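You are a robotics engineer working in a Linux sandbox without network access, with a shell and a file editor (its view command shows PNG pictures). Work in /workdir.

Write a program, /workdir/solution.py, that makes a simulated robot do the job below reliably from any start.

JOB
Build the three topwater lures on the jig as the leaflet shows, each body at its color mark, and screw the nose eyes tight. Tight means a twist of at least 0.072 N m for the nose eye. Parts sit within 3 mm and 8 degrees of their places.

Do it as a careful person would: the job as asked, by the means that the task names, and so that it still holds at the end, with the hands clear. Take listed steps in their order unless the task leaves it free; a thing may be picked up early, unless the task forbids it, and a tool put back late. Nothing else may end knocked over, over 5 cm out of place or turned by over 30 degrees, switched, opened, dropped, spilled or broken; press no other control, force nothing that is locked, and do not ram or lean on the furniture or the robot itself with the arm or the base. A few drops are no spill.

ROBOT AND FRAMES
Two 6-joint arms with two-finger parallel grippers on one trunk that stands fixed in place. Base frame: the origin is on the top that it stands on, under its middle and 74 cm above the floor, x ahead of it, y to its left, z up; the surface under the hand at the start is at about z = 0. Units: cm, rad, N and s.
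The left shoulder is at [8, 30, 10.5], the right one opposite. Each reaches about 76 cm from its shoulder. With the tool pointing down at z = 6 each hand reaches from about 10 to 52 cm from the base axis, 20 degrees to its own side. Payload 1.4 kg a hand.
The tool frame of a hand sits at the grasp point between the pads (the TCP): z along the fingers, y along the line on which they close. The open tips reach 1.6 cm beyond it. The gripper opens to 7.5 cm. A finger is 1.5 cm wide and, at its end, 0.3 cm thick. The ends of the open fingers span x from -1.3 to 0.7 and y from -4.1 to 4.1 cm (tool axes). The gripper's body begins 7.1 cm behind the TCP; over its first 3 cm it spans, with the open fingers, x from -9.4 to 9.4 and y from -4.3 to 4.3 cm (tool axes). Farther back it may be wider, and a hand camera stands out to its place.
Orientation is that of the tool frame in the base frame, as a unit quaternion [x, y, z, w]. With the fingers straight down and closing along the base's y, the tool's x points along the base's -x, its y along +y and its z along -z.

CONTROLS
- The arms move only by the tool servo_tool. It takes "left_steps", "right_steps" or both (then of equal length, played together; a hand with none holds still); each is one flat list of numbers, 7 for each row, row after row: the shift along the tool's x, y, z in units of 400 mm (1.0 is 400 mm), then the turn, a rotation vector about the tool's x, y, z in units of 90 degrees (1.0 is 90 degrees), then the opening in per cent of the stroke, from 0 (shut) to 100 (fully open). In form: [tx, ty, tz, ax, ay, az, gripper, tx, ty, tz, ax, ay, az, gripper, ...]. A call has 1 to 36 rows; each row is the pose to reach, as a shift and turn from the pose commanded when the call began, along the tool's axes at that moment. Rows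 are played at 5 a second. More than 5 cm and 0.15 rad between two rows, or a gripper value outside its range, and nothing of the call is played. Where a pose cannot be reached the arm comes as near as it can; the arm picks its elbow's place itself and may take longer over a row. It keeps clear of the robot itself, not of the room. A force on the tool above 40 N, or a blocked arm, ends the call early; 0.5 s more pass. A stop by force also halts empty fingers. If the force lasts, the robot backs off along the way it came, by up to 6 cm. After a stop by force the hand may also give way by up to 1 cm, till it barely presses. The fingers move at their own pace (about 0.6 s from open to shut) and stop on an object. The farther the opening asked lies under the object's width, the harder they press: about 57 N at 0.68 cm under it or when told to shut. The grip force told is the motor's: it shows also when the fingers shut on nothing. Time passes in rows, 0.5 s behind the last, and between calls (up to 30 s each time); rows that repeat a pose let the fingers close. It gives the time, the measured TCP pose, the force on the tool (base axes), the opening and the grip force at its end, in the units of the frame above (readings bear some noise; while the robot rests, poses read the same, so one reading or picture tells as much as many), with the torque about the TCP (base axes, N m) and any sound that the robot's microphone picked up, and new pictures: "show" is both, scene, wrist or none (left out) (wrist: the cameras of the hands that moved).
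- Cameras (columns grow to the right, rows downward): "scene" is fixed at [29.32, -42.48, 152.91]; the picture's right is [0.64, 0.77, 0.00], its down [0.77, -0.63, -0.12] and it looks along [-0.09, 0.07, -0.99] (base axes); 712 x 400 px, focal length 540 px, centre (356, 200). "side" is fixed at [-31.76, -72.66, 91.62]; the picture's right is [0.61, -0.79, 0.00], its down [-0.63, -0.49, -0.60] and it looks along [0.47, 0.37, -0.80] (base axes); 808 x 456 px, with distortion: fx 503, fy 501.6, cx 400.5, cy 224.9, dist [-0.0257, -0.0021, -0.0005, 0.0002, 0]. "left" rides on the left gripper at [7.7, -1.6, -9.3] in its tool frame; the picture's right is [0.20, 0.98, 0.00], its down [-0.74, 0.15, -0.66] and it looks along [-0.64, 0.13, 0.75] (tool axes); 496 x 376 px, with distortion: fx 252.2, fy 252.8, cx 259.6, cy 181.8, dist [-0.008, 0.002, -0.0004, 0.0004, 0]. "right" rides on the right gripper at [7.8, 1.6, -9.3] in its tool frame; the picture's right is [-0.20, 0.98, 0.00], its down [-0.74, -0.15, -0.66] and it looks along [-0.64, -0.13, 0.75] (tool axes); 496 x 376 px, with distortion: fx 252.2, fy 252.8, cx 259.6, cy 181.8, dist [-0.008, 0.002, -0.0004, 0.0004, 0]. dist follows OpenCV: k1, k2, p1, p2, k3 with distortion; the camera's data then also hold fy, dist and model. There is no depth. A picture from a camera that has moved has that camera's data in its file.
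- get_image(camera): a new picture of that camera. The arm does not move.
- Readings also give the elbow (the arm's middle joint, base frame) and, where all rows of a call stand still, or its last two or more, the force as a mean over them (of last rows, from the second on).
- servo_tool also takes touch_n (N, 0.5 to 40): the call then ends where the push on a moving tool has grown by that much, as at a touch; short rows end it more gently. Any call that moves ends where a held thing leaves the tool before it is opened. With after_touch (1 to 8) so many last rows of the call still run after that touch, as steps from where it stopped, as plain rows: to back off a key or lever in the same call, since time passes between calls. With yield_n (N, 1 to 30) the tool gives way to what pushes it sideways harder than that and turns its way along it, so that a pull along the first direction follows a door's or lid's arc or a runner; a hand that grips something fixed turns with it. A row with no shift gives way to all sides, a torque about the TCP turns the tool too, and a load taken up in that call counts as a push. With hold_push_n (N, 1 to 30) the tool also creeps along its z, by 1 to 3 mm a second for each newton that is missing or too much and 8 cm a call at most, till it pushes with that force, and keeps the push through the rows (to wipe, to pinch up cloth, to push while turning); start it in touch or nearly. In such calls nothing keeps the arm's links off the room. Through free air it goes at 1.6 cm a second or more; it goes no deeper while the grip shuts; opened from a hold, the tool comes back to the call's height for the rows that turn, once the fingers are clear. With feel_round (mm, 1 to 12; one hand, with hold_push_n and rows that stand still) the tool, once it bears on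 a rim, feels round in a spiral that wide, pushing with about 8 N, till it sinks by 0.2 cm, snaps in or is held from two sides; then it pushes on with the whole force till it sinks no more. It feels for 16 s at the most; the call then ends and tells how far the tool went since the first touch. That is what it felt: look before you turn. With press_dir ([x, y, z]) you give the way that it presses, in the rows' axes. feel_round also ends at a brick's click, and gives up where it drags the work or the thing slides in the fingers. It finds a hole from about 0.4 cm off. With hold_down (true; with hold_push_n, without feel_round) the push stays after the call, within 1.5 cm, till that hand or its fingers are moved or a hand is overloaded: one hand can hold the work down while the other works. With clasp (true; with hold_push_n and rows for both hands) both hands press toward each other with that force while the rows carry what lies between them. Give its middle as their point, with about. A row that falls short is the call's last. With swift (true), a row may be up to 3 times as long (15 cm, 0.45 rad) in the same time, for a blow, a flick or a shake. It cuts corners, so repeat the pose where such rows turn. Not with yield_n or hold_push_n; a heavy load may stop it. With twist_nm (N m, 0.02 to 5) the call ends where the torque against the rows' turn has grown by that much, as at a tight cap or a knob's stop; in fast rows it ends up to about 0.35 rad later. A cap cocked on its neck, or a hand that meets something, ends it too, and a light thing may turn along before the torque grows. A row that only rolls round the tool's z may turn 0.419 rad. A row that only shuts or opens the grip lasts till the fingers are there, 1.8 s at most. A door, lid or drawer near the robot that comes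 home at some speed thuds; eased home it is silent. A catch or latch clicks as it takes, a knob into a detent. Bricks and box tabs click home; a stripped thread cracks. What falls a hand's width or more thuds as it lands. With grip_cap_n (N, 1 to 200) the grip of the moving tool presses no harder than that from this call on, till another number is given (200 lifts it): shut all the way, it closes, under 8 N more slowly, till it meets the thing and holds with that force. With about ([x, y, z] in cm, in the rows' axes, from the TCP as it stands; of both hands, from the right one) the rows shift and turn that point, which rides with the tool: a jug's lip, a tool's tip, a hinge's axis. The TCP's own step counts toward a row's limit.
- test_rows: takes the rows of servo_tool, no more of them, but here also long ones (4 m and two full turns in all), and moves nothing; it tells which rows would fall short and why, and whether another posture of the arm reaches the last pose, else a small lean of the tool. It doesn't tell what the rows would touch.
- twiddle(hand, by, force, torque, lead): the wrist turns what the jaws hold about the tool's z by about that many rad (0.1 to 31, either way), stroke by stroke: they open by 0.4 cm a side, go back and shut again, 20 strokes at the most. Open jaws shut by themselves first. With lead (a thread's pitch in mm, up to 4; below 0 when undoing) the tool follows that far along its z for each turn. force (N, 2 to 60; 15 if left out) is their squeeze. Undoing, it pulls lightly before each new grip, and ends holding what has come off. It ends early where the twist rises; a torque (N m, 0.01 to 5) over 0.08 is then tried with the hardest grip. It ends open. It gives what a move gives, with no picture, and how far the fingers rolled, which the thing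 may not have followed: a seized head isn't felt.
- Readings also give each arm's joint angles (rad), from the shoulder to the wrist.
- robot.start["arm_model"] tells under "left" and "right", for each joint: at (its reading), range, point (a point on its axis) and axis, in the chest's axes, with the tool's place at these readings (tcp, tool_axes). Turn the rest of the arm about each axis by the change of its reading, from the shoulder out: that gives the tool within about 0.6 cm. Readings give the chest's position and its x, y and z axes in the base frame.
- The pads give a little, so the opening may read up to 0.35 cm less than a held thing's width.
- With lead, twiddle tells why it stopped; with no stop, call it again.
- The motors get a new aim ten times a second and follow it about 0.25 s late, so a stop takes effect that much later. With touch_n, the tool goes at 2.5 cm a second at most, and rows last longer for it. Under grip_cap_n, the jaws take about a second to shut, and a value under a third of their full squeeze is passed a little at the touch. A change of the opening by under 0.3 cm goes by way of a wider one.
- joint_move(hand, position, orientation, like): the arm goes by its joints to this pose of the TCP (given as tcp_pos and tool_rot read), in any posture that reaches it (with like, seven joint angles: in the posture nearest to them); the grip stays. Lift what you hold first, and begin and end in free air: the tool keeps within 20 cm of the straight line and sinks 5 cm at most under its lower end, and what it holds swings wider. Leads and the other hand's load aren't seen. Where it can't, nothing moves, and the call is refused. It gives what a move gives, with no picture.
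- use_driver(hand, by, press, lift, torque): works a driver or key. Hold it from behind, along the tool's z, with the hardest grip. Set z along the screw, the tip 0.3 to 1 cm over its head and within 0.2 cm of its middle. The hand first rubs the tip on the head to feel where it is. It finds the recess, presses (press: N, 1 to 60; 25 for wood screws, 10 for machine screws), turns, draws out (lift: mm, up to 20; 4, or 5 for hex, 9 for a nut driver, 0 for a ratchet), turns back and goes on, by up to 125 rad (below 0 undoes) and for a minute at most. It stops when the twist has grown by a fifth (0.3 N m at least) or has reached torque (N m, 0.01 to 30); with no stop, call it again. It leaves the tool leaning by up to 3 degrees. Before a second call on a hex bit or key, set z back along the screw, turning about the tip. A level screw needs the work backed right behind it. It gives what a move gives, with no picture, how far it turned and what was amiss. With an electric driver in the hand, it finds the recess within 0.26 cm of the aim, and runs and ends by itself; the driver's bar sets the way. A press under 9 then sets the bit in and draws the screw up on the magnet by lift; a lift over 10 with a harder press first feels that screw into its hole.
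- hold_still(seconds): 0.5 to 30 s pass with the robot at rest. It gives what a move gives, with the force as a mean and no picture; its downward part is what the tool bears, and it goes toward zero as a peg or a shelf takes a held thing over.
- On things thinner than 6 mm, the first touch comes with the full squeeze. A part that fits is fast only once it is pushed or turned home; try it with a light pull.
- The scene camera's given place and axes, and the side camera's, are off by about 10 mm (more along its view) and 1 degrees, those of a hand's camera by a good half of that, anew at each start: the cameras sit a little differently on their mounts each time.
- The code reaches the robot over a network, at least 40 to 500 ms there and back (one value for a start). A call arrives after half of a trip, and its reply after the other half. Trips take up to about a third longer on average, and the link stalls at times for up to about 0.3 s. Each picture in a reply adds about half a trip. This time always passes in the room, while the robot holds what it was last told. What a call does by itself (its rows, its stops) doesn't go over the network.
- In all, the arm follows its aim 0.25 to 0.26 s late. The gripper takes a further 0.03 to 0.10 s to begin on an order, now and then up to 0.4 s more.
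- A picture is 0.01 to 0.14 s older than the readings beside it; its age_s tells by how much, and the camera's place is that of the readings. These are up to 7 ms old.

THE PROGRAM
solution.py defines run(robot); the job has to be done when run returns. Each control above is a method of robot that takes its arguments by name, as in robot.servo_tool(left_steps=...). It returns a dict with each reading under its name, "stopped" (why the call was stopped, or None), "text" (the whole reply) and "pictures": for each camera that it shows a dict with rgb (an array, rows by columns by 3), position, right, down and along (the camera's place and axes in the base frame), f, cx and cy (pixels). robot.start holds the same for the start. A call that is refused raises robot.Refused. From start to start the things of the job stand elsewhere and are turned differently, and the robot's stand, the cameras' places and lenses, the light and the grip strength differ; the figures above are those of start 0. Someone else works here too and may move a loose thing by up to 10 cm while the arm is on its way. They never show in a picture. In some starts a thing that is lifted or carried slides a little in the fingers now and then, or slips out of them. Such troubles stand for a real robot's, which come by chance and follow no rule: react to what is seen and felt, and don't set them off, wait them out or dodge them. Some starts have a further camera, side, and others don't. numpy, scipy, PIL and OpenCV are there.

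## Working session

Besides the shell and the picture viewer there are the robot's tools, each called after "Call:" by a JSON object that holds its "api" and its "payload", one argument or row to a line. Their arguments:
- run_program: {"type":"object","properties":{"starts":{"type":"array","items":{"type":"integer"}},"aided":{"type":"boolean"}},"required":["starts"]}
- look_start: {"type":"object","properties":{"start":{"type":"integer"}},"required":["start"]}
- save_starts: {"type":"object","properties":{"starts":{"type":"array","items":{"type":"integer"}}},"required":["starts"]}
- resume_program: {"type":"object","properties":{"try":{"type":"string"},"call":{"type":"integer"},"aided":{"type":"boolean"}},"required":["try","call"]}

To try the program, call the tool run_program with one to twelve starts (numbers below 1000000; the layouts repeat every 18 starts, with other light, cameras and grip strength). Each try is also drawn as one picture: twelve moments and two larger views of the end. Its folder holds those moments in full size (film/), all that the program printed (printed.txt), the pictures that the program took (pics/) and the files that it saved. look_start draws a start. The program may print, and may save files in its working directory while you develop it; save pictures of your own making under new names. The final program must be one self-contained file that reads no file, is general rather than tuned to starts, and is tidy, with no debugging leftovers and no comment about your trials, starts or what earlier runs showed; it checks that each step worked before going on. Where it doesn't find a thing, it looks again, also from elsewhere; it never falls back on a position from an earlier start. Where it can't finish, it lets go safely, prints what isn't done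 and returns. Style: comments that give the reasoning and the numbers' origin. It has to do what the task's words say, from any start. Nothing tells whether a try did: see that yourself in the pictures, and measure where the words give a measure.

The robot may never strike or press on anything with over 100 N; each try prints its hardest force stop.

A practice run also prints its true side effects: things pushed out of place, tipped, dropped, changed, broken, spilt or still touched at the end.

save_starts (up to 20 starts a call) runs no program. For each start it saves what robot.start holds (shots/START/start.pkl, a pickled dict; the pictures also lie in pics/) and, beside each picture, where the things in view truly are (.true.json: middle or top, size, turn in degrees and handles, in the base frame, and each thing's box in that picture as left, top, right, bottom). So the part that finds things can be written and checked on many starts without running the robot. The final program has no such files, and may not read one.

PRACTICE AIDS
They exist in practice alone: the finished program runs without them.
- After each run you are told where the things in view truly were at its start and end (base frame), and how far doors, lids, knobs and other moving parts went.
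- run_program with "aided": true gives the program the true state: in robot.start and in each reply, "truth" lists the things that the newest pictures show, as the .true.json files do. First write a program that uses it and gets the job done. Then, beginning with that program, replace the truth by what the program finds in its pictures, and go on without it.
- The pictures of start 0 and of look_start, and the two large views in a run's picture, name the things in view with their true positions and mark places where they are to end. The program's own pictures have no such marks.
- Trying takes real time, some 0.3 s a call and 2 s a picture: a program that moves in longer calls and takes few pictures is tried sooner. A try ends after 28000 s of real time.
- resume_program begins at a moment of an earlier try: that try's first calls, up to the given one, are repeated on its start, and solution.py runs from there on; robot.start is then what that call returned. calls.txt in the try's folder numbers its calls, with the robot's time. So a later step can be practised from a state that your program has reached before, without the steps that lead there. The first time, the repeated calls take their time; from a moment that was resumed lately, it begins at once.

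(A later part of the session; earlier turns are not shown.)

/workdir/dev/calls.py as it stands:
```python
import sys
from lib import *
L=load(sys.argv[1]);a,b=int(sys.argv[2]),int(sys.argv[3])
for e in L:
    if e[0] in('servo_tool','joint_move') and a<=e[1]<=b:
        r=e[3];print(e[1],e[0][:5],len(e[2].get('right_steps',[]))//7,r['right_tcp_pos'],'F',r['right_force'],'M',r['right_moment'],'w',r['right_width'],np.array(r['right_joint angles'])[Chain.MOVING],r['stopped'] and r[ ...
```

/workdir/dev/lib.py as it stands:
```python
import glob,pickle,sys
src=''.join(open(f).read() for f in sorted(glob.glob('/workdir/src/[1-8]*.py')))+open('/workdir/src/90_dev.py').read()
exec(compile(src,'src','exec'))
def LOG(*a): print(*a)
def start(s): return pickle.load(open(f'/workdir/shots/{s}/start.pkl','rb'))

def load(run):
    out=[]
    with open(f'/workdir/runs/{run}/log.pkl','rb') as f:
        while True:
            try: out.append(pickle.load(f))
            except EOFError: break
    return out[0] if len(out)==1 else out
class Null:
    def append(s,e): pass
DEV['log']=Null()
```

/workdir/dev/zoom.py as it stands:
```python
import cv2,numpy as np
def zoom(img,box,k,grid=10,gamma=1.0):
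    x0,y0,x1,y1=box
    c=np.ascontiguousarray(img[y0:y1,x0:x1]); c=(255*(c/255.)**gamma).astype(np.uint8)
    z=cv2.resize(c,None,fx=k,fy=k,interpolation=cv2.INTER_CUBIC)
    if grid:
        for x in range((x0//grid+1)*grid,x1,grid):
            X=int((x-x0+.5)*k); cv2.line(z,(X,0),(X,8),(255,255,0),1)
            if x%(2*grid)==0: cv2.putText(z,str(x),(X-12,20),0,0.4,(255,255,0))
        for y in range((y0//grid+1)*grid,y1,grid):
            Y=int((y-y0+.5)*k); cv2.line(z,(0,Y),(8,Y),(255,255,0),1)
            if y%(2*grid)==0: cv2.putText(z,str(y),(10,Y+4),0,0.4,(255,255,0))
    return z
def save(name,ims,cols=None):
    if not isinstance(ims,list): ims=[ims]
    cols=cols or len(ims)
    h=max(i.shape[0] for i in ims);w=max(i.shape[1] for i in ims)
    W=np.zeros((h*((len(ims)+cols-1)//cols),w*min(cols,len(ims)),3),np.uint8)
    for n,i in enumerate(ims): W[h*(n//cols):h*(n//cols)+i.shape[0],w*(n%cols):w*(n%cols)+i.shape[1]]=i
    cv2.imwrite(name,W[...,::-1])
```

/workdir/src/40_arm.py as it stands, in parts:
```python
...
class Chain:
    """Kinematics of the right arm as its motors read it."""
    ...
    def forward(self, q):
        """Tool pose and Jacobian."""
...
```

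```bash
cd /workdir; for r in runs/018_*; do echo $r; awk '/STEP/{e=($0~/eye/)} e' $r/log.txt | grep "down\|started\|RECOVER\|held carried" | cut -c1-120 | sed 's/  */ /g' | head -40; done | head -230
```

```text
runs/018_start27
[491] held carried eye w 1.22 None
[498] down 14.15 [0. 0.] [-0.144 -0.088 14.126]
[499] down 13.85 [0. 0.] [-0.072 -0.17 14.055]
[500] down 13.55 [0. 0.] [-0.167 -0.192 14.037]
[501] down 13.25 [0. 0.] [-0.337 -0.471 13.885]
[502] started [92.583 0. ] [-0.126 0.114 13.871] 0.06
[506] RECOVER Stuck('the nose eye is not between the fingers')
[517] RECOVER Stuck('stopped in row 7 (right hand): the held thing left the tool; the commanded pose is now the measured
[521] RECOVER Moved('small')
[525] RECOVER Stuck('no way to take the eye')
runs/018_start28
[389] held carried eye w 1.18 None
[394] down 14.15 [0. 0.] [ 0.005 -0.018 14.183]
[395] down 13.85 [0. 0.] [ 0.007 0.045 13.843]
[396] started [92.646 0. ] [-0.117 0.035 13.808] 0.05
[449] held carried eye w 1.17 None
[453] down 14.15 [0. 0.] [ 0.041 0.054 14.184]
[454] down 13.85 [0. 0.] [-0. 0.001 13.877]
[455] started [87.845 0. ] [ 0.013 -0.039 13.822] 0.06
[512] held carried eye w 1.15 None
[519] down 14.15 [0. 0.] [ 0.035 -0.019 14.155]
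[520] down 13.85 [0. 0.] [ 0.04 0.017 13.871]
[521] started [85.388 0. ] [-0.037 -0.061 13.817] 0.08
runs/018_start29
[394] held carried eye w 1.16 None
[401] down 14.15 [0. 0.] [ 0.019 -0.022 14.144]
[402] down 13.85 [0. 0.] [-0.02 0.095 13.828]
[403] started [91.078 0. ] [-0.034 0.1 13.833] 0.08
[458] held carried eye w 1.15 None
[462] down 14.15 [0. 0.] [ 0.034 -0.039 13.992]
[463] down 13.85 [0. 0.] [ 0.033 0.055 13.794]
[464] started [88.269 0. ] [-0.057 -0.02 13.754] 0.06
[517] held carried eye w 1.16 None
[524] down 14.15 [0. 0.] [-0.055 0.06 14.258]
[525] down 13.85 [0. 0.] [ 0.032 -0.026 13.796]
[526] started [88.259 1.5 ] [ 0.146 -0.414 13.797] 0.06
runs/018_start30
[338] held carried eye w 1.16 None
[344] down 14.15 [0. 0.] [ 0.04 -0.037 14.109]
[345] down 13.85 [0. 0.] [-0.007 0.027 13.888]
[346] started [93.534 0. ] [-0.044 -0.06 13.855] 0.08
[398] held carried eye w 1.17 None
[404] down 14.15 [0. 0.] [ 0.05 0.019 14.159]
[405] down 13.85 [0. 0.] [ 0.019 -0.04 13.855]
[406] started [90.67 0. ] [-0.04 -0.015 13.801] 0.12
[459] held carried eye w 1.19 None
[463] down 14.15 [0. 0.] [-0.027 0.044 14.188]
[464] down 13.85 [0. 0.] [ 0.013 0. 13.859]
[465] started [88.996 0. ] [-0.021 -0.019 13.776] 0.1
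runs/018_start31
[448] held carried eye w 1.16 None
[455] down 14.15 [0. 0.] [-0.091 -0.013 14.011]
[456] down 13.85 [0. 0.] [ 0.013 -0.023 13.772]
[457] started [92.993 0. ] [ 0.035 -0.059 13.738] 0.09
[512] held carried eye w 1.17 None
[519] down 14.15 [0. 0.] [-0.003 0.103 14.074]
[520] down 13.85 [0. 0.] [ 0.052 -0.059 13.843]
[521] started [93.737 0. ] [ 0.026 -0.034 13.776] 0.08
[576] held carried eye w 1.15 None
[583] down 14.15 [0. 0.] [ 0.017 0.01 14.018]
[584] down 13.85 [0. 0.] [ 0.113 0.008 13.873]
[585] started [90.788 0. ] [-0.054 0.016 13.809] 0.09
runs/018_start33
[353] held carried eye w 1.2 None
[358] down 14.15 [0. 0.] [-0.1 -0.006 14.125]
[359] down 13.85 [0. 0.] [ 0.05 -0.078 13.883]
[360] started [90.266 0. ] [-0.12 -0.043 13.86 ] 0.09
[415] held carried eye w 1.21 None
[422] down 14.15 [0. 0.] [-0.03 0.065 14.033]
[423] down 13.85 [0. 0.] [-0.041 0.049 13.854]
[424] started [87.363 0.5 ] [-0.235 0.018 13.85 ] 0.08
[477] held carried eye w 1.2 None
[483] down 14.15 [0. 0.] [-0.051 -0.002 14.08 ]
[484] down 13.85 [0. 0.] [-0.023 -0.021 13.82 ]
[485] started [86.996 2. ] [-0.174 -0.284 13.78 ] 0.06
runs/018_start34
[358] held carried eye w 1.15 None
[365] down 14.15 [0. 0.] [ 0.022 0.003 14.165]
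[366] down 13.85 [0. 0.] [-0.015 0.067 13.915]
[367] started [85.276 0. ] [ 0.178 -0.102 13.856] 0.07
[425] held carried eye w 1.16 None
[432] down 14.15 [0. 0.] [-0.091 0.042 14.217]
[433] down 13.85 [0. 0.] [ 0.032 -0.048 13.876]
[434] started [91.963 0. ] [ 0.099 -0.065 13.818] 0.08
[492] held carried eye w 1.19 None
[496] down 14.15 [0. 0.] [ 0.08 -0.088 13.908]
[497] started [91.825 0. ] [ 0.174 -0.133 13.852] 0.07
runs/018_start39
[315] held carried eye w 1.15 None
[320] down 14.15 [0. 0.] [-0.004 -0.09 13.92 ]
[321] down 13.85 [0. 0.] [-0.043 -0.171 13.761]
[322] started [93.346 0. ] [-0.003 -0.094 13.739] 0.08
[377] held carried eye w 1.17 None
[382] down 14.15 [0. 0.] [-0.007 -0.101 14.093]
[383] down 13.85 [0. 0.] [ 0.007 -0.13 14.103]
[384] down 13.55 [0. 0.] [ 0.03 -0.189 14.034]
[385] down 13.25 [0. 0.] [-0.042 -0.451 13.802]
[386] started [89.368 0. ] [-0.115 0.009 13.91 ] 0.1
[390] RECOVER Stuck('the nose eye is not between the fingers')
[401] RECOVER Stuck('stopped in row 4 (right hand): the held thing left the tool; the commanded pose is now the measured
[415] RECOVER Stuck('stopped in row 3 (right hand): the held thing left the tool; the commanded pose is now the measured
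[426] RECOVER Stuck('stopped in row 5 (right hand): the held thing left the tool; the commanded pose is now the measured
runs/018_start40
runs/018_start41
[365] held carried eye w 1.15 None
[368] down 14.15 [0. 0.] [-0.025 -0.053 14.057]
[369] down 13.85 [0. 0.] [ 0.043 -0.009 13.836]
[370] started [93.317 0. ] [-0.189 0.067 13.767] 0.09
[420] held carried eye w 1.13 None
[423] down 14.15 [0. 0.] [-0.02 -0.131 14.2 ]
[424] down 13.85 [0. 0.] [ 0.034 0.035 13.828]
[425] started [89.283 0. ] [-0.08 0.062 13.813] 0.06
[475] held carried eye w 1.17 None
[480] down 14.15 [0. 0.] [ 0.144 -0.037 14.075]
[481] down 13.85 [0. 0.] [ 0.097 0.04 13.876]
[482] started [86.592 0. ] [-0.034 -0.048 13.837] 0.07
runs/018_start42
[319] held carried eye w 1.18 None
[322] down 14.15 [0. 0.] [ 0.048 0.048 14.051]
[323] down 13.85 [0. 0.] [ 0.007 0.008 13.811]
[324] started [93.556 0. ] [-0.005 0.018 13.775] 0.05
[376] held carried eye w 1.2 None
[381] down 14.15 [0. 0.] [ 0.06 0.043 14.175]
[382] down 13.85 [0. 0.] [ 0.008 -0.02 13.851]
[383] started [89.618 0. ] [-0.093 0.125 13.832] 0.07
[438] held carried eye w 1.17 None
[445] down 14.15 [0. 0.] [ 0.04 -0.048 14.21 ]
[446] down 13.85 [0. 0.] [ 0.076 -0.071 14.068]
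[447] down 13.55 [0. 0.] [ 0.084 -0.197 14.039]
[448] down 13.25 [0. 0.] [ 0.087 -0.406 13.766]
[449] started [87.64 0. ] [ 0.038 0.017 13.839] 0.07
[453] RECOVER Stuck('the nose eye is not between the fingers')
[465] RECOVER Stuck('stopped in row 6 (right hand): the held thing left the tool; the commanded pose is now the measured
[480] RECOVER Stuck('stopped in row 6 (right hand): the held thing left the tool; the commanded pose is now the measured
[494] RECOVER Stuck('stopped in row 7 (right hand): the held thing left the tool; the commanded pose is now the measured
runs/018_start43
[471] held carried eye w 1.19 None
[475] down 14.15 [0. 0.] [-0.063 -0.07 14.248]
[476] down 13.85 [0. 0.] [-0.008 -0.069 13.772]
[477] started [90.631 0. ] [-0.126 -0.027 13.768] 0.11
[531] held carried eye w 1.15 None
[538] down 14.15 [0. 0.] [ 0.021 -0.088 14.14 ]
[539] down 13.85 [0. 0.] [-0.014 0.082 13.811]
[540] started [88.11 0. ] [-0.148 -0.029 13.778] 0.08
[592] held carried eye w 1.19 None
[599] down 14.15 [0. 0.] [-0.049 -0.021 14.16 ]
[600] down 13.85 [0. 0.] [ 0.047 -0.03 13.871]
[601] started [87.839 1. ] [ 0.007 -0.295 13.762] 0.03
```

```bash
cd /workdir; dev/py dev/calls.py 018_start40 234 248; for r in runs/018_*; do awk -v r=$r '/STEP/{s=$3 $5; n=0} /  down/{n++; if(s!~/eye/){l[n]=$0; if(n==4){print r,s; for(i=1;i<4;i++)print l[i]} if(n>=4)print}}' $r/log.txt | sed 's/  */ /g'; done | head -120
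```

```text
234 servo 4 [21.72, -25.76, 15.08] F [2.4, 0.3, 2.4] M [0.0, 0.12, 0.0] w 2.44 [ 0.255 -0.468  2.063  1.304  1.536 -0.105] None
235 servo 5 [21.66, -25.91, 10.92] F [2.5, 1.6, 2.6] M [-0.04, 0.06, -0.07] w 2.44 [ 0.248 -0.503  2.248  1.145  1.534 -0.112] None
236 servo 2 [21.65, -25.91, 10.91] F [1.1, 1.0, 2.6] M [-0.03, 0.03, -0.03] w 4.24 [ 0.248 -0.503  2.248  1.145  1.534 -0.113] None
237 servo 36 [27.23, -75.66, 10.15] F [-1.9, 3.5, -1.1] M [-0.12, 0.06, -0.01] w 2.65 [-1.134  0.939  0.534  1.41   1.759  0.801] None
238 servo 3 [27.33, -76.18, 8.77] F [-0.7, 2.5, -0.6] M [-0.17, 0.0, 0.0] w 2.65 [-1.152  0.981  0.511  1.414  1.73   0.878] None
239 servo 8 [27.68, -76.83, 7.37] F [-4.4, 9.6, -3.3] M [-0.31, -0.09, -0.06] w 2.65 [-1.155  1.028  0.478  1.401  1.716  0.885] None
240 servo 3 [27.27, -76.16, 4.57] F [-3.9, 7.9, -3.4] M [-0.07, -0.06, 0.02] w 2.65 [-1.159  1.021  0.602  1.342  1.714  0.885] None
241 servo 1 [27.27, -76.21, 4.5] F [2.6, -3.8, 1.5] M [0.02, 0.05, -0.03] w 2.65 [-1.159  1.012  0.62   1.328  1.714  0.885] None
242 servo 1 [27.3, -76.18, 4.5] F [1.7, -2.9, -0.7] M [-0.01, 0.04, -0.06] w 2.65 [-1.159  1.012  0.621  1.326  1.714  0.883] None
243 servo 1 [27.28, -76.21, 4.53] F [4.1, -9.0, 2.0] M [0.03, 0.1, -0.02] w 2.65 [-1.161  1.011  0.621  1.325  1.707  0.883] None
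244 servo 1 [27.2, -76.27, 4.56] F [1.8, -4.1, -0.2] M [0.02, -0.06, -0.02] w 2.65 [-1.161  1.009  0.625  1.323  1.714  0.883] None
245 servo 2 [27.27, -76.46, 5.9] F [-3.3, 6.5, -0.9] M [-0.02, -0.02, 0.0] w 0.9 [-1.161  0.99   0.613  1.33   1.717  0.881] None
246 servo 4 [28.6, -79.42, 8.44] F [-2.0, 6.1, -3.0] M [-0.83, -0.4, -0.01] w 0.9 [-1.159  1.087  0.335  1.374  1.716  0.881] None
247 servo 36 [23.3, -49.71, 18.64] F [-2.2, 1.5, -2.3] M [-0.04, -0.02, 0.02] w 0.0 [-0.876  0.01   1.555  1.422  1.602  0.276] stopped in row 21 (right hand): the held thing left the tool
248 servo 2 [23.31, -49.74, 18.66] F [-1.3, 2.5, -2.8] M [-0.02, 0.0, 0.03] w 2.59 [-0.876  0.01   1.553  1.422  1.602  0.276] None
runs/018_start27 ('bead','green')
[121] down 14.15 [0. 0.] [ 0.022 0.077 14.39 ]
[122] down 13.85 [0. 0.] [ 0.189 0.19 14.38 ]
[125] down 14.15 [0. 0.] [ 0.027 0.055 14.393]
[126] down 13.85 [0. 0.] [ 0.111 0.18 14.36 ]
[131] down 14.15 [0. 0.] [-0.024 -0.005 14.39 ]
[132] down 13.85 [0. 0.] [ 0.186 0.163 14.367]
[136] down 14.15 [0. 0.] [ 0.103 0.023 14.384]
[137] down 13.85 [0. 0.] [ 0.167 0.201 14.35 ]
[138] down 13.55 [0. 0.] [ 0.369 0.402 14.331]
[141] down 14.15 [0. 0.] [ 0.011 -0.045 14.401]
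[142] down 13.85 [0. 0.] [ 0.201 0.271 14.378]
[148] down 14.15 [0. 0.] [ 0.044 0.113 14.395]
[149] down 13.85 [0. 0.] [ 0.139 0.104 14.363]
[152] down 14.15 [0. 0.] [-0.034 0.044 14.383]
[153] down 13.85 [0. 0.] [ 0.183 0.254 14.357]
[160] down 14.15 [0. 0.] [ 0.044 0.096 14.4 ]
[161] down 13.85 [0. 0.] [ 0.057 0.14 14.352]
[165] down 14.15 [ 0. -0.055] [ 0.056 0.006 14.397]
[166] down 13.85 [ 0. -0.055] [ 0.082 0.101 14.351]
[173] down 14.15 [ 0. -0.055] [ 0.022 -0.011 14.405]
[174] down 13.85 [ 0. -0.055] [ 0.139 0.13 14.369]
[179] down 14.15 [0. 0.] [-0.032 0.073 14.345]
[180] down 13.85 [0. 0.] [ 0.008 0.075 14.329]
[181] down 13.55 [0. 0.] [ 0.302 0.403 14.275]
[185] down 14.15 [0. 0.] [ 0.125 0.13 14.343]
[186] down 13.85 [0. 0.] [ 0.05 0.07 14.322]
[187] down 13.55 [0. 0.] [ 0.402 0.413 14.295]
[191] down 14.15 [0. 0.] [ 0.084 0.087 14.36 ]
[192] down 13.85 [0. 0.] [ 0.08 0.126 14.347]
[193] down 13.55 [0. 0.] [ 0.186 0.128 14.294]
[199] down 14.15 [0. 0.] [ 0.118 0.089 14.323]
[200] down 13.85 [0. 0.] [ 0.09 0.144 14.305]
[201] down 13.55 [0. 0.] [ 0.375 0.392 14.271]
[208] down 14.15 [0. 0.] [ 0.019 0.056 14.368]
[209] down 13.85 [0. 0.] [ 0.168 0.143 14.327]
[210] down 13.55 [0. 0.] [ 0.442 0.554 14.285]
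[215] down 14.15 [0. 0.] [ 0.041 0.007 14.366]
[216] down 13.85 [0. 0.] [ 0.131 0.153 14.295]
[217] down 13.55 [0. 0.] [ 0.275 0.279 14.275]
[222] down 14.15 [0. 0.] [ 0.093 0.1 14.345]
[223] down 13.85 [0. 0.] [ 0.084 0.114 14.323]
[224] down 13.55 [0. 0.] [ 0.269 0.37 14.282]
[227] down 14.15 [0. 0.] [ 0.038 -0.05 14.35 ]
[228] down 13.85 [0. 0.] [ 0.125 0.152 14.326]
[229] down 13.55 [0. 0.] [ 0.185 0.209 14.275]
[236] down 14.15 [0. 0.] [-0.021 0.008 14.356]
[237] down 13.85 [0. 0.] [ 0.132 0.232 14.318]
[238] down 13.55 [0. 0.] [ 0.409 0.453 14.267]
[245] down 14.15 [0. 0.] [ 0.029 0.069 14.364]
[246] down 13.85 [0. 0.] [ 0.08 0.083 14.327]
[247] down 13.55 [0. 0.] [ 0.292 0.369 14.272]
[251] down 14.15 [0. 0.] [ 0.03 0.026 14.327]
[252] down 13.85 [0. 0.] [ 0.031 0.071 14.323]
[253] down 13.55 [0. 0.] [ 0.435 0.413 14.312]
[258] down 14.15 [0. 0.] [ 0.043 0.057 14.353]
[259] down 13.85 [0. 0.] [ 0.031 0.09 14.325]
[260] down 13.55 [0. 0.] [ 0.45 0.507 14.274]
[264] down 14.15 [0. 0.] [-0.003 -0.066 14.083]
[265] down 13.85 [0. 0.] [-0.17 -0.002 13.837]
[266] down 13.55 [0. 0.] [-0.101 -0.163 13.396]
runs/018_start27 ('bead','orange')
[286] down 14.15 [0. 0.] [-0.032 -0.014 14.335]
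[287] down 13.85 [0. 0.] [ 0.074 0.201 14.274]
[288] down 13.55 [0. 0.] [ 0.16 0.47 14.236]
[293] down 14.15 [0. 0.] [ 0.016 -0.015 14.286]
[294] down 13.85 [0. 0.] [ 0.042 0.19 14.255]
[295] down 13.55 [0. 0.] [ 0.073 0.443 14.223]
[298] down 14.15 [0. 0.] [-0.082 -0.176 14.177]
[299] down 13.85 [0. 0.] [-0.035 -0.065 13.828]
[300] down 13.55 [0. 0.] [-0.037 -0.075 13.538]
runs/018_start27 ('bead','white')
[316] down 14.15 [0. 0.] [-0.044 -0.031 14.418]
[317] down 13.85 [0. 0.] [-0.048 0.251 14.346]
[318] down 13.55 [0. 0.] [-0.208 0.647 14.357]
[325] down 14.15 [0. 0.] [-0.074 -0.03 14.398]
[326] down 13.85 [0. 0.] [-0.136 0.302 14.357]
[329] down 14.15 [0. 0.] [-0.016 -0.022 14.388]
[330] down 13.85 [0. 0.] [-0.045 0.23 14.34 ]
[331] down 13.55 [0. 0.] [-0.183 0.763 14.316]
[334] down 14.15 [0. 0.] [-0.063 0.024 14.344]
[335] down 13.85 [0. 0.] [-0.011 -0.046 13.886]
[336] down 13.55 [0. 0.] [-0.027 -0.178 13.42 ]
runs/018_start27 ('head','orange')
[451] down 14.15 [0. 0.] [-0.06 -0.074 14.177]
[452] down 13.85 [0. 0.] [-0.034 -0.067 13.858]
[453] down 13.55 [0. 0.] [-0.005 -0.001 13.633]
[454] down 13.25 [0. 0.] [ 0.007 -0.009 13.255]
runs/018_start27 ('head','white')
[475] down 14.15 [0. 0.] [-0.033 0.1 14.138]
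[476] down 13.85 [0. 0.] [-0.017 -0.07 13.861]
[477] down 13.55 [0. 0.] [-0.04 -0.076 13.636]
[478] down 13.25 [0. 0.] [-0.025 0.055 13.2 ]
runs/018_start28 ('bead','green')
[130] down 14.15 [0. 0.] [-0.003 -0.037 14.364]
[131] down 13.85 [0. 0.] [ 0.125 0.146 14.349]
[132] down 13.55 [0. 0.] [ 0.337 0.408 14.287]
[135] down 14.15 [0. 0.] [ 0.018 0.042 14.404]
[136] down 13.85 [0. 0.] [ 0.197 0.201 14.363]
[139] down 14.15 [0. 0.] [ 0.063 -0.004 14.399]
[140] down 13.85 [0. 0.] [ 0.061 0.061 14.318]
[141] down 13.55 [0. 0.] [ 0.363 0.351 14.311]
[144] down 14.15 [0. 0.] [ 0.003 0.029 14.406]
[145] down 13.85 [0. 0.] [ 0.244 0.203 14.336]
[146] down 13.55 [0. 0.] [ 0.382 0.414 14.309]
[150] down 14.15 [0. 0.] [ 0.065 0.16 14.381]
[151] down 13.85 [0. 0.] [ 0.173 0.06 14.333]
[152] down 13.55 [0. 0.] [ 0.333 0.403 14.299]
[156] down 14.15 [0. 0.] [ 0.104 0.07 14.372]
[157] down 13.85 [0. 0.] [ 0.192 0.162 14.325]
[158] down 13.55 [0. 0.] [ 0.399 0.518 14.292]
[163] down 14.15 [0. 0.] [ 0.096 0.156 14.367]
[164] down 13.85 [0. 0.] [ 0.06 0.041 14.358]
[170] down 14.15 [-0.055 -0.055] [-0.014 -0.074 14.369]
[171] down 13.85 [-0.055 -0.055] [ 0.132 0.127 14.374]
[178] down 14.15 [-0.055 -0.055] [-0.028 -0.176 14.143]
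[179] down 13.85 [-0.055 -0.055] [-0.142 -0.056 13.705]
[180] down 13.55 [-0.055 -0.055] [-0.057 -0.094 13.539]
runs/018_start28 ('bead','orange')
[198] down 14.15 [0. 0.] [-0.001 0.13 14.329]
```

```bash
cd /workdir; dev/py dev/view.py 018_start42 3 2.5 150,130,370,290 376n 383n 384n 438n 449n 450n 2>&1 | tail -3; grep -n "" runs/018_start42/log.txt | sed -n '/\[437\]/,/\[453\]/p' | cut -c1-200; dev/py dev/calls.py 018_start42 438 453
```

```text
    cam={'s':'scene','l':'left','d':'side'}.get(a[0],'right');n=int(a.strip('sldn'));im=pics[n][cam]['rgb']
                                                                                        ~~~~~~~^^^^^
KeyError: 'right'
438 servo 30 [21.51, -26.4, 16.39] F [0.9, 0.2, 1.2] M [-0.02, 0.03, -0.04] w 1.17 [ 0.185 -0.272  1.901  1.489  1.539  0.04 ] None
439 servo 1 [21.37, -26.28, 16.13] F [0.6, -0.9, 1.8] M [-0.04, 0.04, 0.04] w 1.17 [ 0.19  -0.267  1.909  1.487  1.539  0.045] None
440 servo 1 [21.5, -26.24, 15.86] F [3.8, -0.4, 2.3] M [-0.07, 0.04, 0.08] w 1.17 [ 0.192 -0.269  1.92   1.471  1.539  0.045] None
441 servo 1 [21.45, -26.21, 16.0] F [4.3, 3.4, 4.3] M [-0.1, 0.07, -0.07] w 1.17 [ 0.187 -0.278  1.92   1.471  1.531  0.047] None
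442 servo 1 [21.29, -26.22, 15.95] F [-1.5, -0.1, -0.9] M [0.05, -0.06, 0.01] w 1.17 [ 0.192 -0.276  1.922  1.478  1.536  0.052] None
443 servo 1 [21.49, -26.22, 15.83] F [-2.1, -1.1, -1.8] M [0.06, 0.06, -0.01] w 1.17 [ 0.19  -0.267  1.92   1.473  1.536  0.049] None
444 servo 1 [21.47, -26.24, 15.91] F [-0.7, 0.6, -2.6] M [-0.03, 0.0, 0.0] w 1.17 [ 0.188 -0.271  1.92   1.473  1.534  0.044] None
445 servo 1 [21.41, -26.22, 15.62] F [3.2, 0.2, 2.1] M [0.05, 0.04, 0.03] w 1.17 [ 0.192 -0.276  1.936  1.461  1.538  0.049] None
446 servo 1 [21.39, -26.26, 15.48] F [1.4, 0.7, 4.7] M [0.01, -0.05, 0.02] w 1.17 [ 0.187 -0.278  1.941  1.457  1.536  0.049] None
447 servo 2 [21.26, -26.26, 15.45] F [2.9, -2.4, 9.8] M [0.09, 0.11, 0.07] w 1.17 [ 0.192 -0.283  1.946  1.457  1.538  0.049] None
448 servo 3 [21.06, -26.27, 15.18] F [2.3, 0.6, 11.2] M [-0.09, 0.02, 0.01] w 1.18 [ 0.188 -0.286  1.962  1.452  1.532  0.049] None
449 servo 14 [21.68, -26.43, 15.46] F [0.8, -0.9, 2.4] M [0.06, -0.09, 0.07] w 1.17 [-0.075 -0.424  2.042  1.496  1.541  1.306] None
450 servo 2 [21.51, -26.39, 15.24] F [1.4, 1.1, 1.2] M [0.06, -0.04, 0.03] w 2.74 [-0.075 -0.424  2.053  1.497  1.539  1.309] None
451 servo 2 [21.49, -26.49, 15.24] F [1.9, 0.8, 2.0] M [0.07, -0.02, -0.05] w 3.56 [-0.082 -0.424  2.053  1.497  1.539  1.307] None
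452 servo 13 [21.12, -26.23, 15.29] F [3.4, -0.6, 1.9] M [0.0, -0.02, -0.06] w 3.56 [ 0.426 -0.367  2.004  1.489  1.522 -0.974] None
453 servo 2 [21.13, -26.21, 15.28] F [2.9, 0.6, 2.8] M [0.03, -0.04, -0.05] w 0.15 [ 0.428 -0.367  2.004  1.487  1.522 -0.979] None
```

```bash
cd /workdir; dev/py dev/view.py 018_start42 3 2.5 150,130,370,290 376n 384n 438n 450n 2>&1 | tail -3; grep -n "" runs/018_start42/log.txt | grep "\[43[89]\]\|\[45[0-3]\]" | cut -c1-200
```

```text
354:[438] block jig 287/366 slack 0.02 surprise 6.5 d [ 0.103 -0.013 -0.021  0.    -0.008  0.003]
355:[438] heldfit eye 15 16 20 [-0.121 -0.007  0.174 -0.024]
356:[438] held carried eye w 1.17 None
362:[450] servo_tool ['heard: thud']
363:[453] RECOVER Stuck('the nose eye is not between the fingers')
```

View /workdir/pics/a.png

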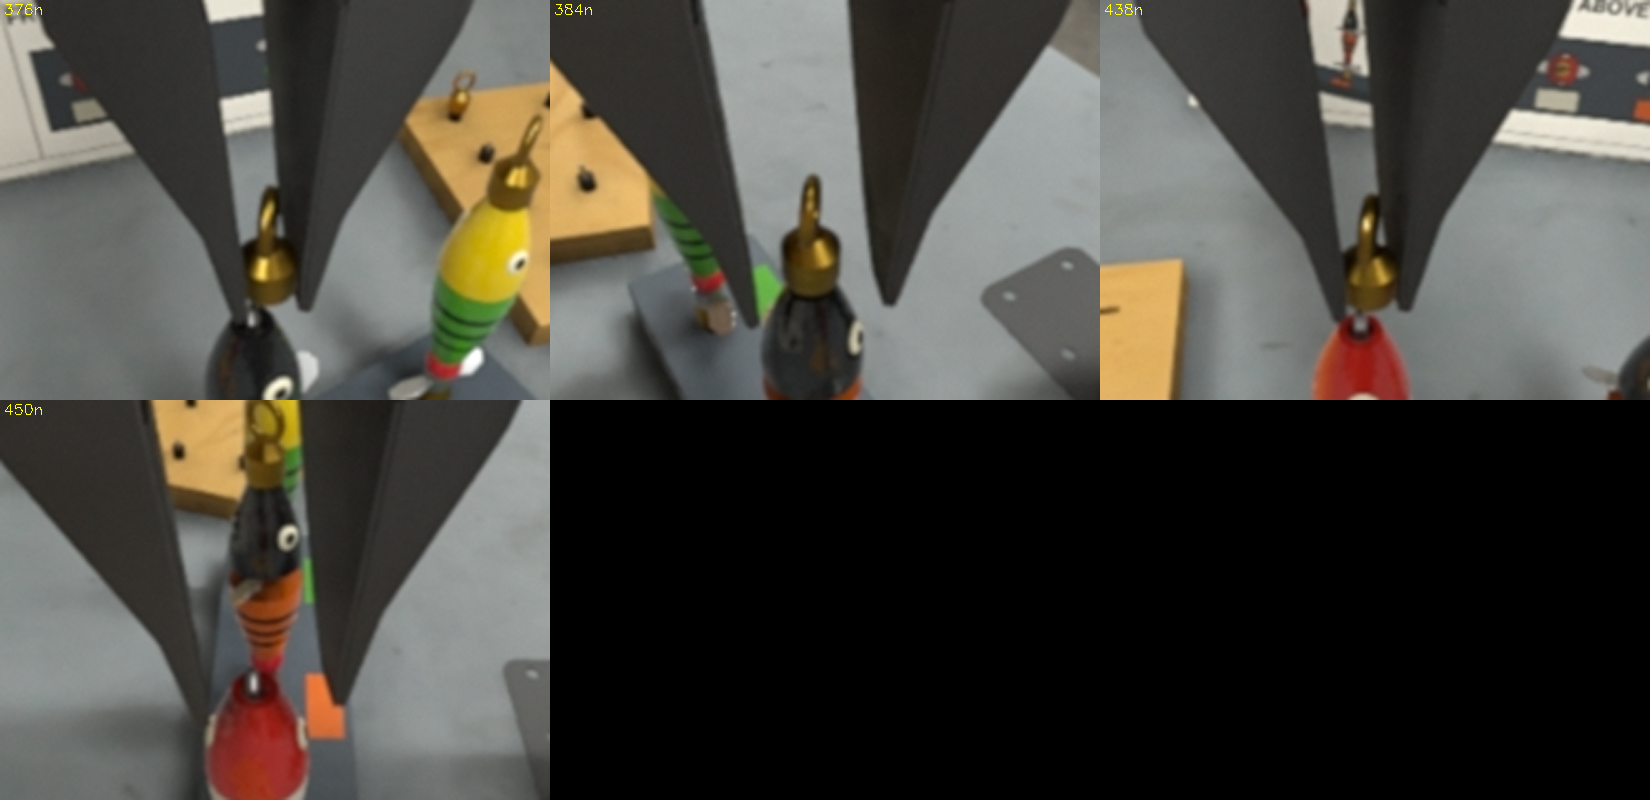

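```bash
cd /workdir; cat > dev/g1.py <<'E'
from lib import *
rows=[]
for d in sorted(glob.glob('runs/018_*')):
    L=load(d[5:]); C={e[1]:e for e in L if e[0] in('servo_tool','joint_move')}
    for e in L:
        if e[0]=='held' and e[2]=='gripped':
            n=e[1]
            if n+1 not in C: continue
            p=[np.array(C[k][3]['right_tcp_pos']) for k in (n-1,n,n+1)]; q=np.array(C[n-1][3]['right_joint angles'])[Chain.MOVING]
            rows.append((d[-2:],n,e[3],q,p[1]-p[0],p[2]-p[1]-[0,0,2],np.hypot(p[0][0]-8,p[0][1]+30),np.degrees(np.pi-q[1:4].sum()),e[6][:3,3],C[n+1][3]['right_force']))
pickle.dump(rows,open('/tmp/g1.pkl','wb'))
J=np.array([r[3][2] for r in rows])
for a,b in((0,.5),(.5,.7),(.7,.9),(.9,1.1),(1.1,1.4),(1.4,1.8),(1.8,3)):
    S=[r for r in rows if a<=r[3][2]<b]
    if S: print(a,b,len(S),'r',np.percentile([r[6] for r in S],[0,100]).round(),'pitch',np.percentile([r[7] for r in S],[0,100]).round(),'grip dz',np.percentile([r[4][2] for r in S],[0,10,50,90,100]).round(2),'dxy',np.percentile([norm(r[4][:2]) for r in S],[50,90,100]).round(2),'lift xy',np.percentile([norm(r[5][:2]) for r in S],[50,90,100]).round(2),'z',np.percentile([r[5][2] for r in S],[0,50,100]).round(2))
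for r in rows:
    if abs(r[4][2])>.3 or norm(r[5])>.8: print(r[0],r[1],r[2],r[3].round(2),r[4],r[5],round(r[6]),round(r[7]),r[9])
print(Chain(L[0][2]).limits)
E
dev/py dev/g1.py
```

```text
0.5 0.7 1 r [50. 50.] pitch [11. 11.] grip dz [1.34 1.34 1.34 1.34 1.34] dxy [0.2 0.2 0.2] lift xy [3.25 3.25 3.25] z [0.54 0.54 0.54]
0.7 0.9 12 r [46. 57.] pitch [ 8. 32.] grip dz [-0.27 -0.05 -0.    0.15  0.33] dxy [0.07 0.11 0.21] lift xy [0.13 0.21 0.23] z [-0.59  0.13  0.35]
0.9 1.1 19 r [42. 54.] pitch [ 1. 34.] grip dz [-0.36 -0.05  0.04  0.29  0.45] dxy [0.06 0.18 0.35] lift xy [0.11 0.2  0.28] z [-0.45 -0.13  0.21]
1.1 1.4 35 r [36. 46.] pitch [-1. 14.] grip dz [-0.32 -0.21 -0.03  0.03  0.24] dxy [0.06 0.14 0.32] lift xy [0.11 0.21 0.3 ] z [-0.67 -0.25  0.19]
1.4 1.8 74 r [29. 41.] pitch [-1. 15.] grip dz [-0.44 -0.19 -0.01  0.07  0.2 ] dxy [0.06 0.14 0.22] lift xy [0.12 0.22 0.31] z [-0.67 -0.32 -0.01]
1.8 3 88 r [14. 34.] pitch [-0. 18.] grip dz [-0.27 -0.14 -0.03  0.08  0.21] dxy [0.06 0.16 0.25] lift xy [0.1  0.19 0.27] z [-0.56 -0.18  0.04]
29 90 propeller [-0.93  0.8   1.02  1.21  1.7   0.83] [ 0.    0.08 -0.36] [-0.08  0.1  -0.14] 45 7 [-2.1, 3.1, -2.2]
34 30 shaft [-0.67  0.69  1.08  1.    1.34 -0.53] [ 0.32 -0.13  0.45] [0.   0.05 0.08] 48 21 [-8.2, 6.4, -4.3]
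34 198 body [-0.59  0.9   0.88  0.81  1.29 -0.42] [-0.1   0.05  0.33] [0.13 0.01 0.28] 55 32 [-8.9, 5.5, -3.0]
34 243 body [-0.51  0.84  0.93  1.03  1.54 -0.06] [ 0.09 -0.07  0.35] [ 0.03  0.06 -0.01] 49 19 [-5.3, 3.4, -2.4]
40 49 shaft [0.93 0.3  1.59 1.05 1.67 0.89] [ 0.03 -0.08 -0.44] [ 0.04 -0.08 -0.39] 36 11 [-0.6, -0.6, -2.4]
40 245 propeller [-1.16  1.01  0.62  1.32  1.71  0.88] [ 0.07 -0.19  1.34] [ 1.33 -2.96  0.54] 50 11 [-2.0, 6.1, -3.0]
41 473 eye [-1.14  0.59  1.38  1.12  1.58  0.65] [-0.03  0.03 -0.32] [ 0.09 -0.2  -0.16] 38 3 [1.4, -5.7, -0.1]
42 374 eye [-0.91  0.58  1.38  1.14  1.56  0.67] [-0.02  0.11 -0.32] [ 0.01  0.13 -0.3 ] 38 2 [-3.6, 4.2, -2.8]
[[-2.583  3.019]
 [-1.536  2.059]
 [ 0.035  3.054]
 [-1.536  1.536]
 [ 0.035  3.107]
 [-2.059  2.059]]
```

```bash
cd /workdir; cat > dev/g2.py <<'E'
from lib import *
c=Chain(start(0))
for j in np.arange(0.1,1.3,.1):
    q=np.array([0,.9,j,1.2,1.57,0]); print(round(j,2), np.linalg.det(c.forward(q)[1]).round())
rows=pickle.load(open('/tmp/g1.pkl','rb'))
for r in rows:
    if r[3][2]<.95: print(r[0],r[1],r[2],r[3].round(2),r[4],r[5],round(r[6]),round(r[7]))
E
dev/py dev/g2.py; cat dev/t8.py
```

```text
0.1 4285.0
0.2 1268.0
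0.3 -1922.0
0.4 -5202.0
0.5 -8486.0
0.6 -11688.0
0.7 -14722.0
0.8 -17509.0
0.9 -19977.0
1.0 -22066.0
1.1 -23725.0
1.2 -24920.0
28 308 propeller [-0.96  0.93  0.77  1.2   1.79  0.74] [ 0.08 -0.05  0.16] [ 0.19 -0.09  0.35] 50 13
29 112 propeller [-1.12  0.87  0.9   1.23  1.68  0.64] [0.02 0.   0.08] [0.   0.04 0.11] 46 8
29 316 propeller [-0.99  0.9   0.86  1.13  1.81  0.75] [-0.02  0.    0.02] [ 0.03  0.23 -0.27] 50 15
30 111 propeller [-1.    0.96  0.71  1.26  1.58  0.26] [ 0.   -0.01 -0.27] [0.04 0.01 0.26] 48 12
30 186 bead [-1.13  0.85  0.92  1.17  1.53 -0.03] [ 0.06 -0.01  0.13] [0.05 0.01 0.12] 47 11
30 259 propeller [-0.87  0.97  0.72  1.19  1.64  0.39] [-0.07  0.2   0.03] [-0.04 -0.12  0.18] 50 15
34 198 body [-0.59  0.9   0.88  0.81  1.29 -0.42] [-0.1   0.05  0.33] [0.13 0.01 0.28] 55 32
34 243 body [-0.51  0.84  0.93  1.03  1.54 -0.06] [ 0.09 -0.07  0.35] [ 0.03  0.06 -0.01] 49 19
34 289 head [-0.39  0.99  0.71  1.1   1.57  0.  ] [ 0.05 -0.03 -0.02] [0.02 0.03 0.15] 51 19
34 313 head [-0.56  1.01  0.77  0.81  0.96 -0.77] [-0.01 -0.06  0.1 ] [0.16 0.06 0.05] 57 31
34 335 head [-0.34  0.87  0.91  1.19  1.57  0.06] [-0.03 -0.04 -0.01] [0.19 0.05 0.21] 45 10
39 232 propeller [-0.99  0.88  0.87  1.07  1.79  0.72] [ 0.02 -0.03 -0.01] [-0.05  0.   -0.11] 51 18
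40 245 propeller [-1.16  1.01  0.62  1.32  1.71  0.88] [ 0.07 -0.19  1.34] [ 1.33 -2.96  0.54] 50 11
40 263 propeller [-1.13  0.89  0.83  1.17  1.78  0.89] [-0.01  0.11 -0.05] [-0.08  0.2  -0.59] 50 14
40 282 propeller [-1.16  0.93  0.78  1.19  1.78  0.89] [-0.06  0.07 -0.01] [ 0.12 -0.14 -0.57] 51 14
41 283 propeller [-1.35  0.84  0.94  1.18  1.7   0.78] [0.02 0.04 0.01] [ 0.01  0.28 -0.18] 48 10
42 244 propeller [-1.04  0.94  0.76  1.24  1.75  0.86] [ 0.06 -0.03  0.  ] [0.06 0.1  0.29] 49 12
43 396 propeller [-0.91  0.9   0.85  1.25  1.64  0.5 ] [ 0.04 -0.07 -0.02] [0.03 0.01 0.11] 46 8
from lib import *
import lib,json
class R: pass
def setup(s):
    r=R();r.start=start(s);job=Job(r)
    th=json.load(open(f'shots/{s}/pics/000_scene.true.json'))['things'];r.truth=th;DEV['robot']=r;seed_from_truth(job.survey);return job
if __name__=='__main__':
  for s in map(int,sys.argv[1:]):
    job=setup(s);out=[];lib.LOG=lambda *a:out.append(f'{a[1][:2]} {a[3]} {a[4] is not False and a[4].astype(int).tolist()}'.replace(', ',','));t=time.time()
    for kind,colour,mark in STEPS:
        free=[p for p in job.parts if p.kind==kind and p.host in("tall","small") and colour in(None,p.tint)]
        part=min(free,key=lambda p:job.chain.polar(job.plan.world(p)[:3,3])[0])
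        try: job.plan.grasp(part,job.site(mark,JIG_TOP if kind=='shaft' else TIP),Style(part))
        except Stuck: pass
        part.host,part.place='jig',shift(*SLOTS[mark],JIG_TOP+sum(p.shape.height for p in job.stacks[mark]));job.stacks[mark].append(part)
    print(s,round(time.time()-t),' | '.join(o for o in out if float(o.split()[1])<0.85 or s==16))
```

```bash
cd /workdir; dev/py dev/yaws.py 018_start{29,31,33,34,39,41,42,43} | grep -v shaf | cut -c1-200
```

```text
018_start29
   g-head -64@eyw575
   g-prop 50@prg69(z16) 2@prg82(z4) 0@eyg404(z4)
   o-head -87@heo357 3@heo366 -1@eyo465
   o-prop 70@pro92(z16) -6@pro104(z4) -9@eyo465(z4)
   o-prop2 70@pro318(z16) 2@pro331(z9) -2@eyo465(z9)
   w-head -58@hew373 2@hew385 0@eyw527
   w-prop -80@prw114(z16) 0@prw127(z4)
018_start31
   g-head -4@eyw634
   g-prop 60@prg67(z16) 1@prg79(z4) -1@beg189(z4) -3@eyg458(z4) 50@eyg504(z4)
   o-head -77@heo406 2@heo418 -2@eyo522 1@eyo566
   o-prop 79@pro89(z16) -3@pro99(z4) 0@beo207(z4) -3@eyo522(z4) -1@eyo566(z4)
   o-prop2 80@pro365(z16) 2@pro376(z9) -1@eyo522(z9) 1@eyo566(z9)
   w-head -12@hew427 1@hew441 -2@eyw586 0@eyw630
   w-prop -80@prw107(z16) 1@prw122(z4) -3@eyw586(z4)
018_start33
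   g-prop 50@prg68(z16) 2@prg78(z4) -5@eyg361(z4) -2@eyg405(z4)
   o-head -88@heo317 2@heo326 -1@eyo425
   o-prop 70@pro87(z16) 8@pro98(z4) 11@beo193(z4) 8@eyo425(z4)
   o-prop2 70@pro276(z16) 1@pro287(z9) -1@eyo425(z9)
   w-head -13@hew333 1@hew346
   w-prop -80@prw108(z16) 3@prw121(z4) 0@eyw486(z4) 2@eyw530(z4)
018_start34
   g-prop 49@prg67(z16) -1@prg78(z4) -3@eyg368(z4)
   o-head -27@heo315 2@heo328 -2@eyo435 0@eyw548
   o-prop 38@pro90(z16) 3@pro103(z4) -1@eyo435(z4) 1@eyo484(z4)
   o-prop2 40@pro266(z16) 3@pro281(z10) -1@eyo435(z10)
   w-head 7@hew337 2@hew350 -1@eyw498 -49@eyw548
   w-prop 30@prw113(z16) -1@prw129(z4) -5@eyw498(z4) -21@eyw548(z4)
018_start39
   g-prop 49@prg62(z16) -1@prg74(z4) -6@eyg323(z4)
   o-head -88@heo276 2@heo289 -1@eyo387
   o-prop 70@pro84(z16) 1@pro93(z4) -2@eyo387(z4)
   o-prop2 70@pro234(z16) 1@pro245(z10) -1@eyo387(z10)
   w-head 32@hew298 1@hew307
   w-prop -80@prw103(z16) -8@prw114(z4)
018_start41
   g-head 2@eyw531
   g-prop 50@prg64(z16) 2@prg79(z4) -2@eyg371(z4) 2@eyg413(z4)
   o-head -87@heo326 3@heo336
   o-prop 70@pro87(z16) 2@pro101(z4)
   o-prop2 69@pro286(z16) 0@pro297(z10)
   w-head -58@hew343 2@hew354 -83@eyw483 -80@eyw527
   w-prop -81@prw112(z16) 1@prw123(z4) -5@eyw483(z4) -2@eyw527(z4)
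018_start42
   g-head -2@eyw507
   g-prop 50@prg65(z16) 2@prg75(z4) -2@eyg325(z4)
   o-head -87@heo284 3@heo296 -49@eyo384 -46@eyo428
   o-prop 71@pro82(z16) 2@pro92(z4) 0@eyo384(z4) 2@eyo428(z4)
   o-prop2 70@pro246(z16) 2@pro258(z10) 4@heo296(z10) -30@eyo384(z10) -27@eyo428(z10)
   w-head -13@hew303 2@hew312 -1@eyw450
   w-prop -81@prw101(z16) 0@prw110(z4) -3@eyw450(z4)
018_start43
   g-prop 50@prg67(z16) 1@prg76(z4) -2@eyg478(z4) 1@eyg522(z4)
   o-head -87@heo434 2@heo443 -1@eyo541 3@eyo585
   o-prop 70@pro83(z16) 1@pro94(z4) 4@beo250(z4) 2@eyo541(z4)
   o-prop2 68@pro398(z16) 0@pro407(z10) -3@eyo541(z10) 0@eyo585(z10)
   w-head -12@hew450 2@hew461 0@eyw602
   w-prop -80@prw101(z16) 2@prw111(z4) 0@eyw602(z4)
```

```bash
cd /workdir; for r in runs/018_*; do echo $r; awk '/STEP/{e=($0~/prop/)} e' $r/log.txt | grep "held carried\|turn\|standing propeller None jig\|grasp" | sed 's/  */ /g; s/held carried propeller//; s/standing propeller None jig/st/; s/grasp propeller None//; s/(array(\[[^]]*\]),//' | tr '\n' ' ' | sed 's/\] *\[\([0-9]*\)\] \([01]\.[0-9]* \[\)/]\n[\1] \2/g' | cut -c1-250; echo; done
```

```text
runs/018_start27
[48]  1.05 [ 10. -110. -40.] [56]  w 1.01  'yaw', 0, 'tilt', 0) [61] turn [ 50. -48.] 8.068181818181817 3.62 [67] st 36 47 [-0.025 -0.045 0.017 0.024] [67]  1.03 [ 10. -110. -20.] [77]  w 1.01  'yaw', 0, 'tilt', 1) [86] turn [ 70. -68.] 8.06818181818

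runs/018_start28
[54]  1.03 [ 10. -99. -40.] [65]  w 1.02  'yaw', 0, 'tilt', 0) [70] turn [ 50. -48.] 8.068181818181817 3.62 [74] st 37 47 [-0.044 0.051 -0.001 0.011] [74]  1.02 [ 10. -99. -19.] [84]  w 0.98  'yaw', -1, 'tilt', 0) [89] turn [ 70. -68.] 7.609090909090

runs/018_start29
[62]  1.04 [ 10. -97. -40.] [69]  w 1.02  'yaw', 0, 'tilt', 0) [76] turn [ 50. -48.] 8.068181818181817 3.62 [82] st 31 47 [ 0.015 0.033 0.006 -0.005] [82]  1.03 [ 10. -97. -20.] [92]  w 1.03  'yaw', 0, 'tilt', 0) [98] turn [ 70. -68.] 8.0681818181818

runs/018_start30
[65]  1.08 [ 10. -71. -40.] [73]  w 1.03  'yaw', 0, 'tilt', 0) [78] turn [ 50. -48.] 8.068181818181817 3.62 [82] st 40 47 [ 0.049 0.042 0.032 -0.008] [82]  1.07 [ 10. -71. -20.] [92]  w 1.01  'yaw', 0, 'tilt', 0) [99] turn [ 70. -68.] 8.0681818181818

runs/018_start31
[60]  1.08 [ 10. -84. -30.] [67]  w 1.01  'yaw', 0, 'tilt', 0) [73] turn [ 60. -58.] 8.068181818181817 3.62 [79] st 33 47 [-0.023 -0.036 0.013 -0.019] [79]  1.06 [ 10. -84. -10.] [89]  w 1.0  'yaw', -1, 'tilt', 0) [94] turn [ 80. -78.] 7.609090909090

runs/018_start33
[58]  1.11 [ 10. -59. -40.] [68]  w 0.99  'yaw', 0, 'tilt', 0) [73] turn [ 50. -48.] 8.068181818181817 3.62 [78] st 37 47 [-0.065 0.028 -0. 0.008] [78]  1.1 [ 10. -59. -20.] [87]  w 1.03  'yaw', 0, 'tilt', 1) [92] turn [ 70. -68.] 8.068181818181817 3

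runs/018_start34
[57]  1.01 [ 10. 134. 4.] [67]  w 1.01  'yaw', -1, 'tilt', 0) [72] turn [230. -48.] 7.1499999999999995 3.62 [78] st 34 47 [-0.081 -0.003 0.013 -0.044] [78]  0.86 [ 30. 134. -6.] [90]  w 1.02  'yaw', -2, 'tilt', 3) [99] turn [220. -38.] 10.82272727272

runs/018_start39
[55]  1.04 [ 10. -99. -41.] [62]  w 1.03  'yaw', 0, 'tilt', 1) [68] turn [ 50. -48.] 8.068181818181817 3.62 [74] st 39 48 [ 0.004 0.091 0.012 -0.053] [74]  1.03 [ 10. -99. -20.] [84]  w 1.01  'yaw', 0, 'tilt', 0) [89] turn [ 70. -68.] 8.0681818181818

runs/018_start40
[58]  1.01 [ 10. -119. -41.] [65]  w 1.0  'yaw', 0, 'tilt', 0) [70] turn [ 50. -48.] 8.068181818181817 3.62 [75] st 38 47 [-0.013 0.023 0.014 0. ] [75]  1.03 [ 10. -119. -21.] [85]  w 1.03  'yaw', 0, 'tilt', 0) [94] turn [ 70. -68.] 8.068181818181817

runs/018_start41
[57]  1.03 [ 10. -121. -40.] [64]  w 1.03  'yaw', 0, 'tilt', 0) [73] turn [ 50. -48.] 8.068181818181817 3.62 [79] st 36 48 [-0.08 0.023 -0. 0.012] [79]  1.02 [ 10. -121. -20.] [87]  w 1.03  'yaw', 0, 'tilt', 0) [97] turn [ 70. -68.] 8.068181818181817

runs/018_start42
[57]  1.02 [ 10. -109. -41.] [65]  w 0.99  'yaw', 1, 'tilt', 0) [70] turn [ 50. -48.] 8.068181818181817 3.62 [75] st 33 47 [-0.005 0.083 -0.002 -0.004] [75]  1.04 [ 10. -109. -20.] [82]  w 1.02  'yaw', 1, 'tilt', 0) [88] turn [ 70. -68.] 8.0681818181

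runs/018_start43
[57]  1.07 [ 10. -79. -40.] [67]  w 0.98  'yaw', 0, 'tilt', 3) [72] turn [ 50. -48.] 8.068181818181817 3.62 [76] st 37 48 [-0.043 0.07 -0.008 -0.01 ] [76]  1.06 [ 10. -79. -20.] [83]  w 1.0  'yaw', 0, 'tilt', 0) [88] turn [ 70. -68.] 8.06818181818181
```

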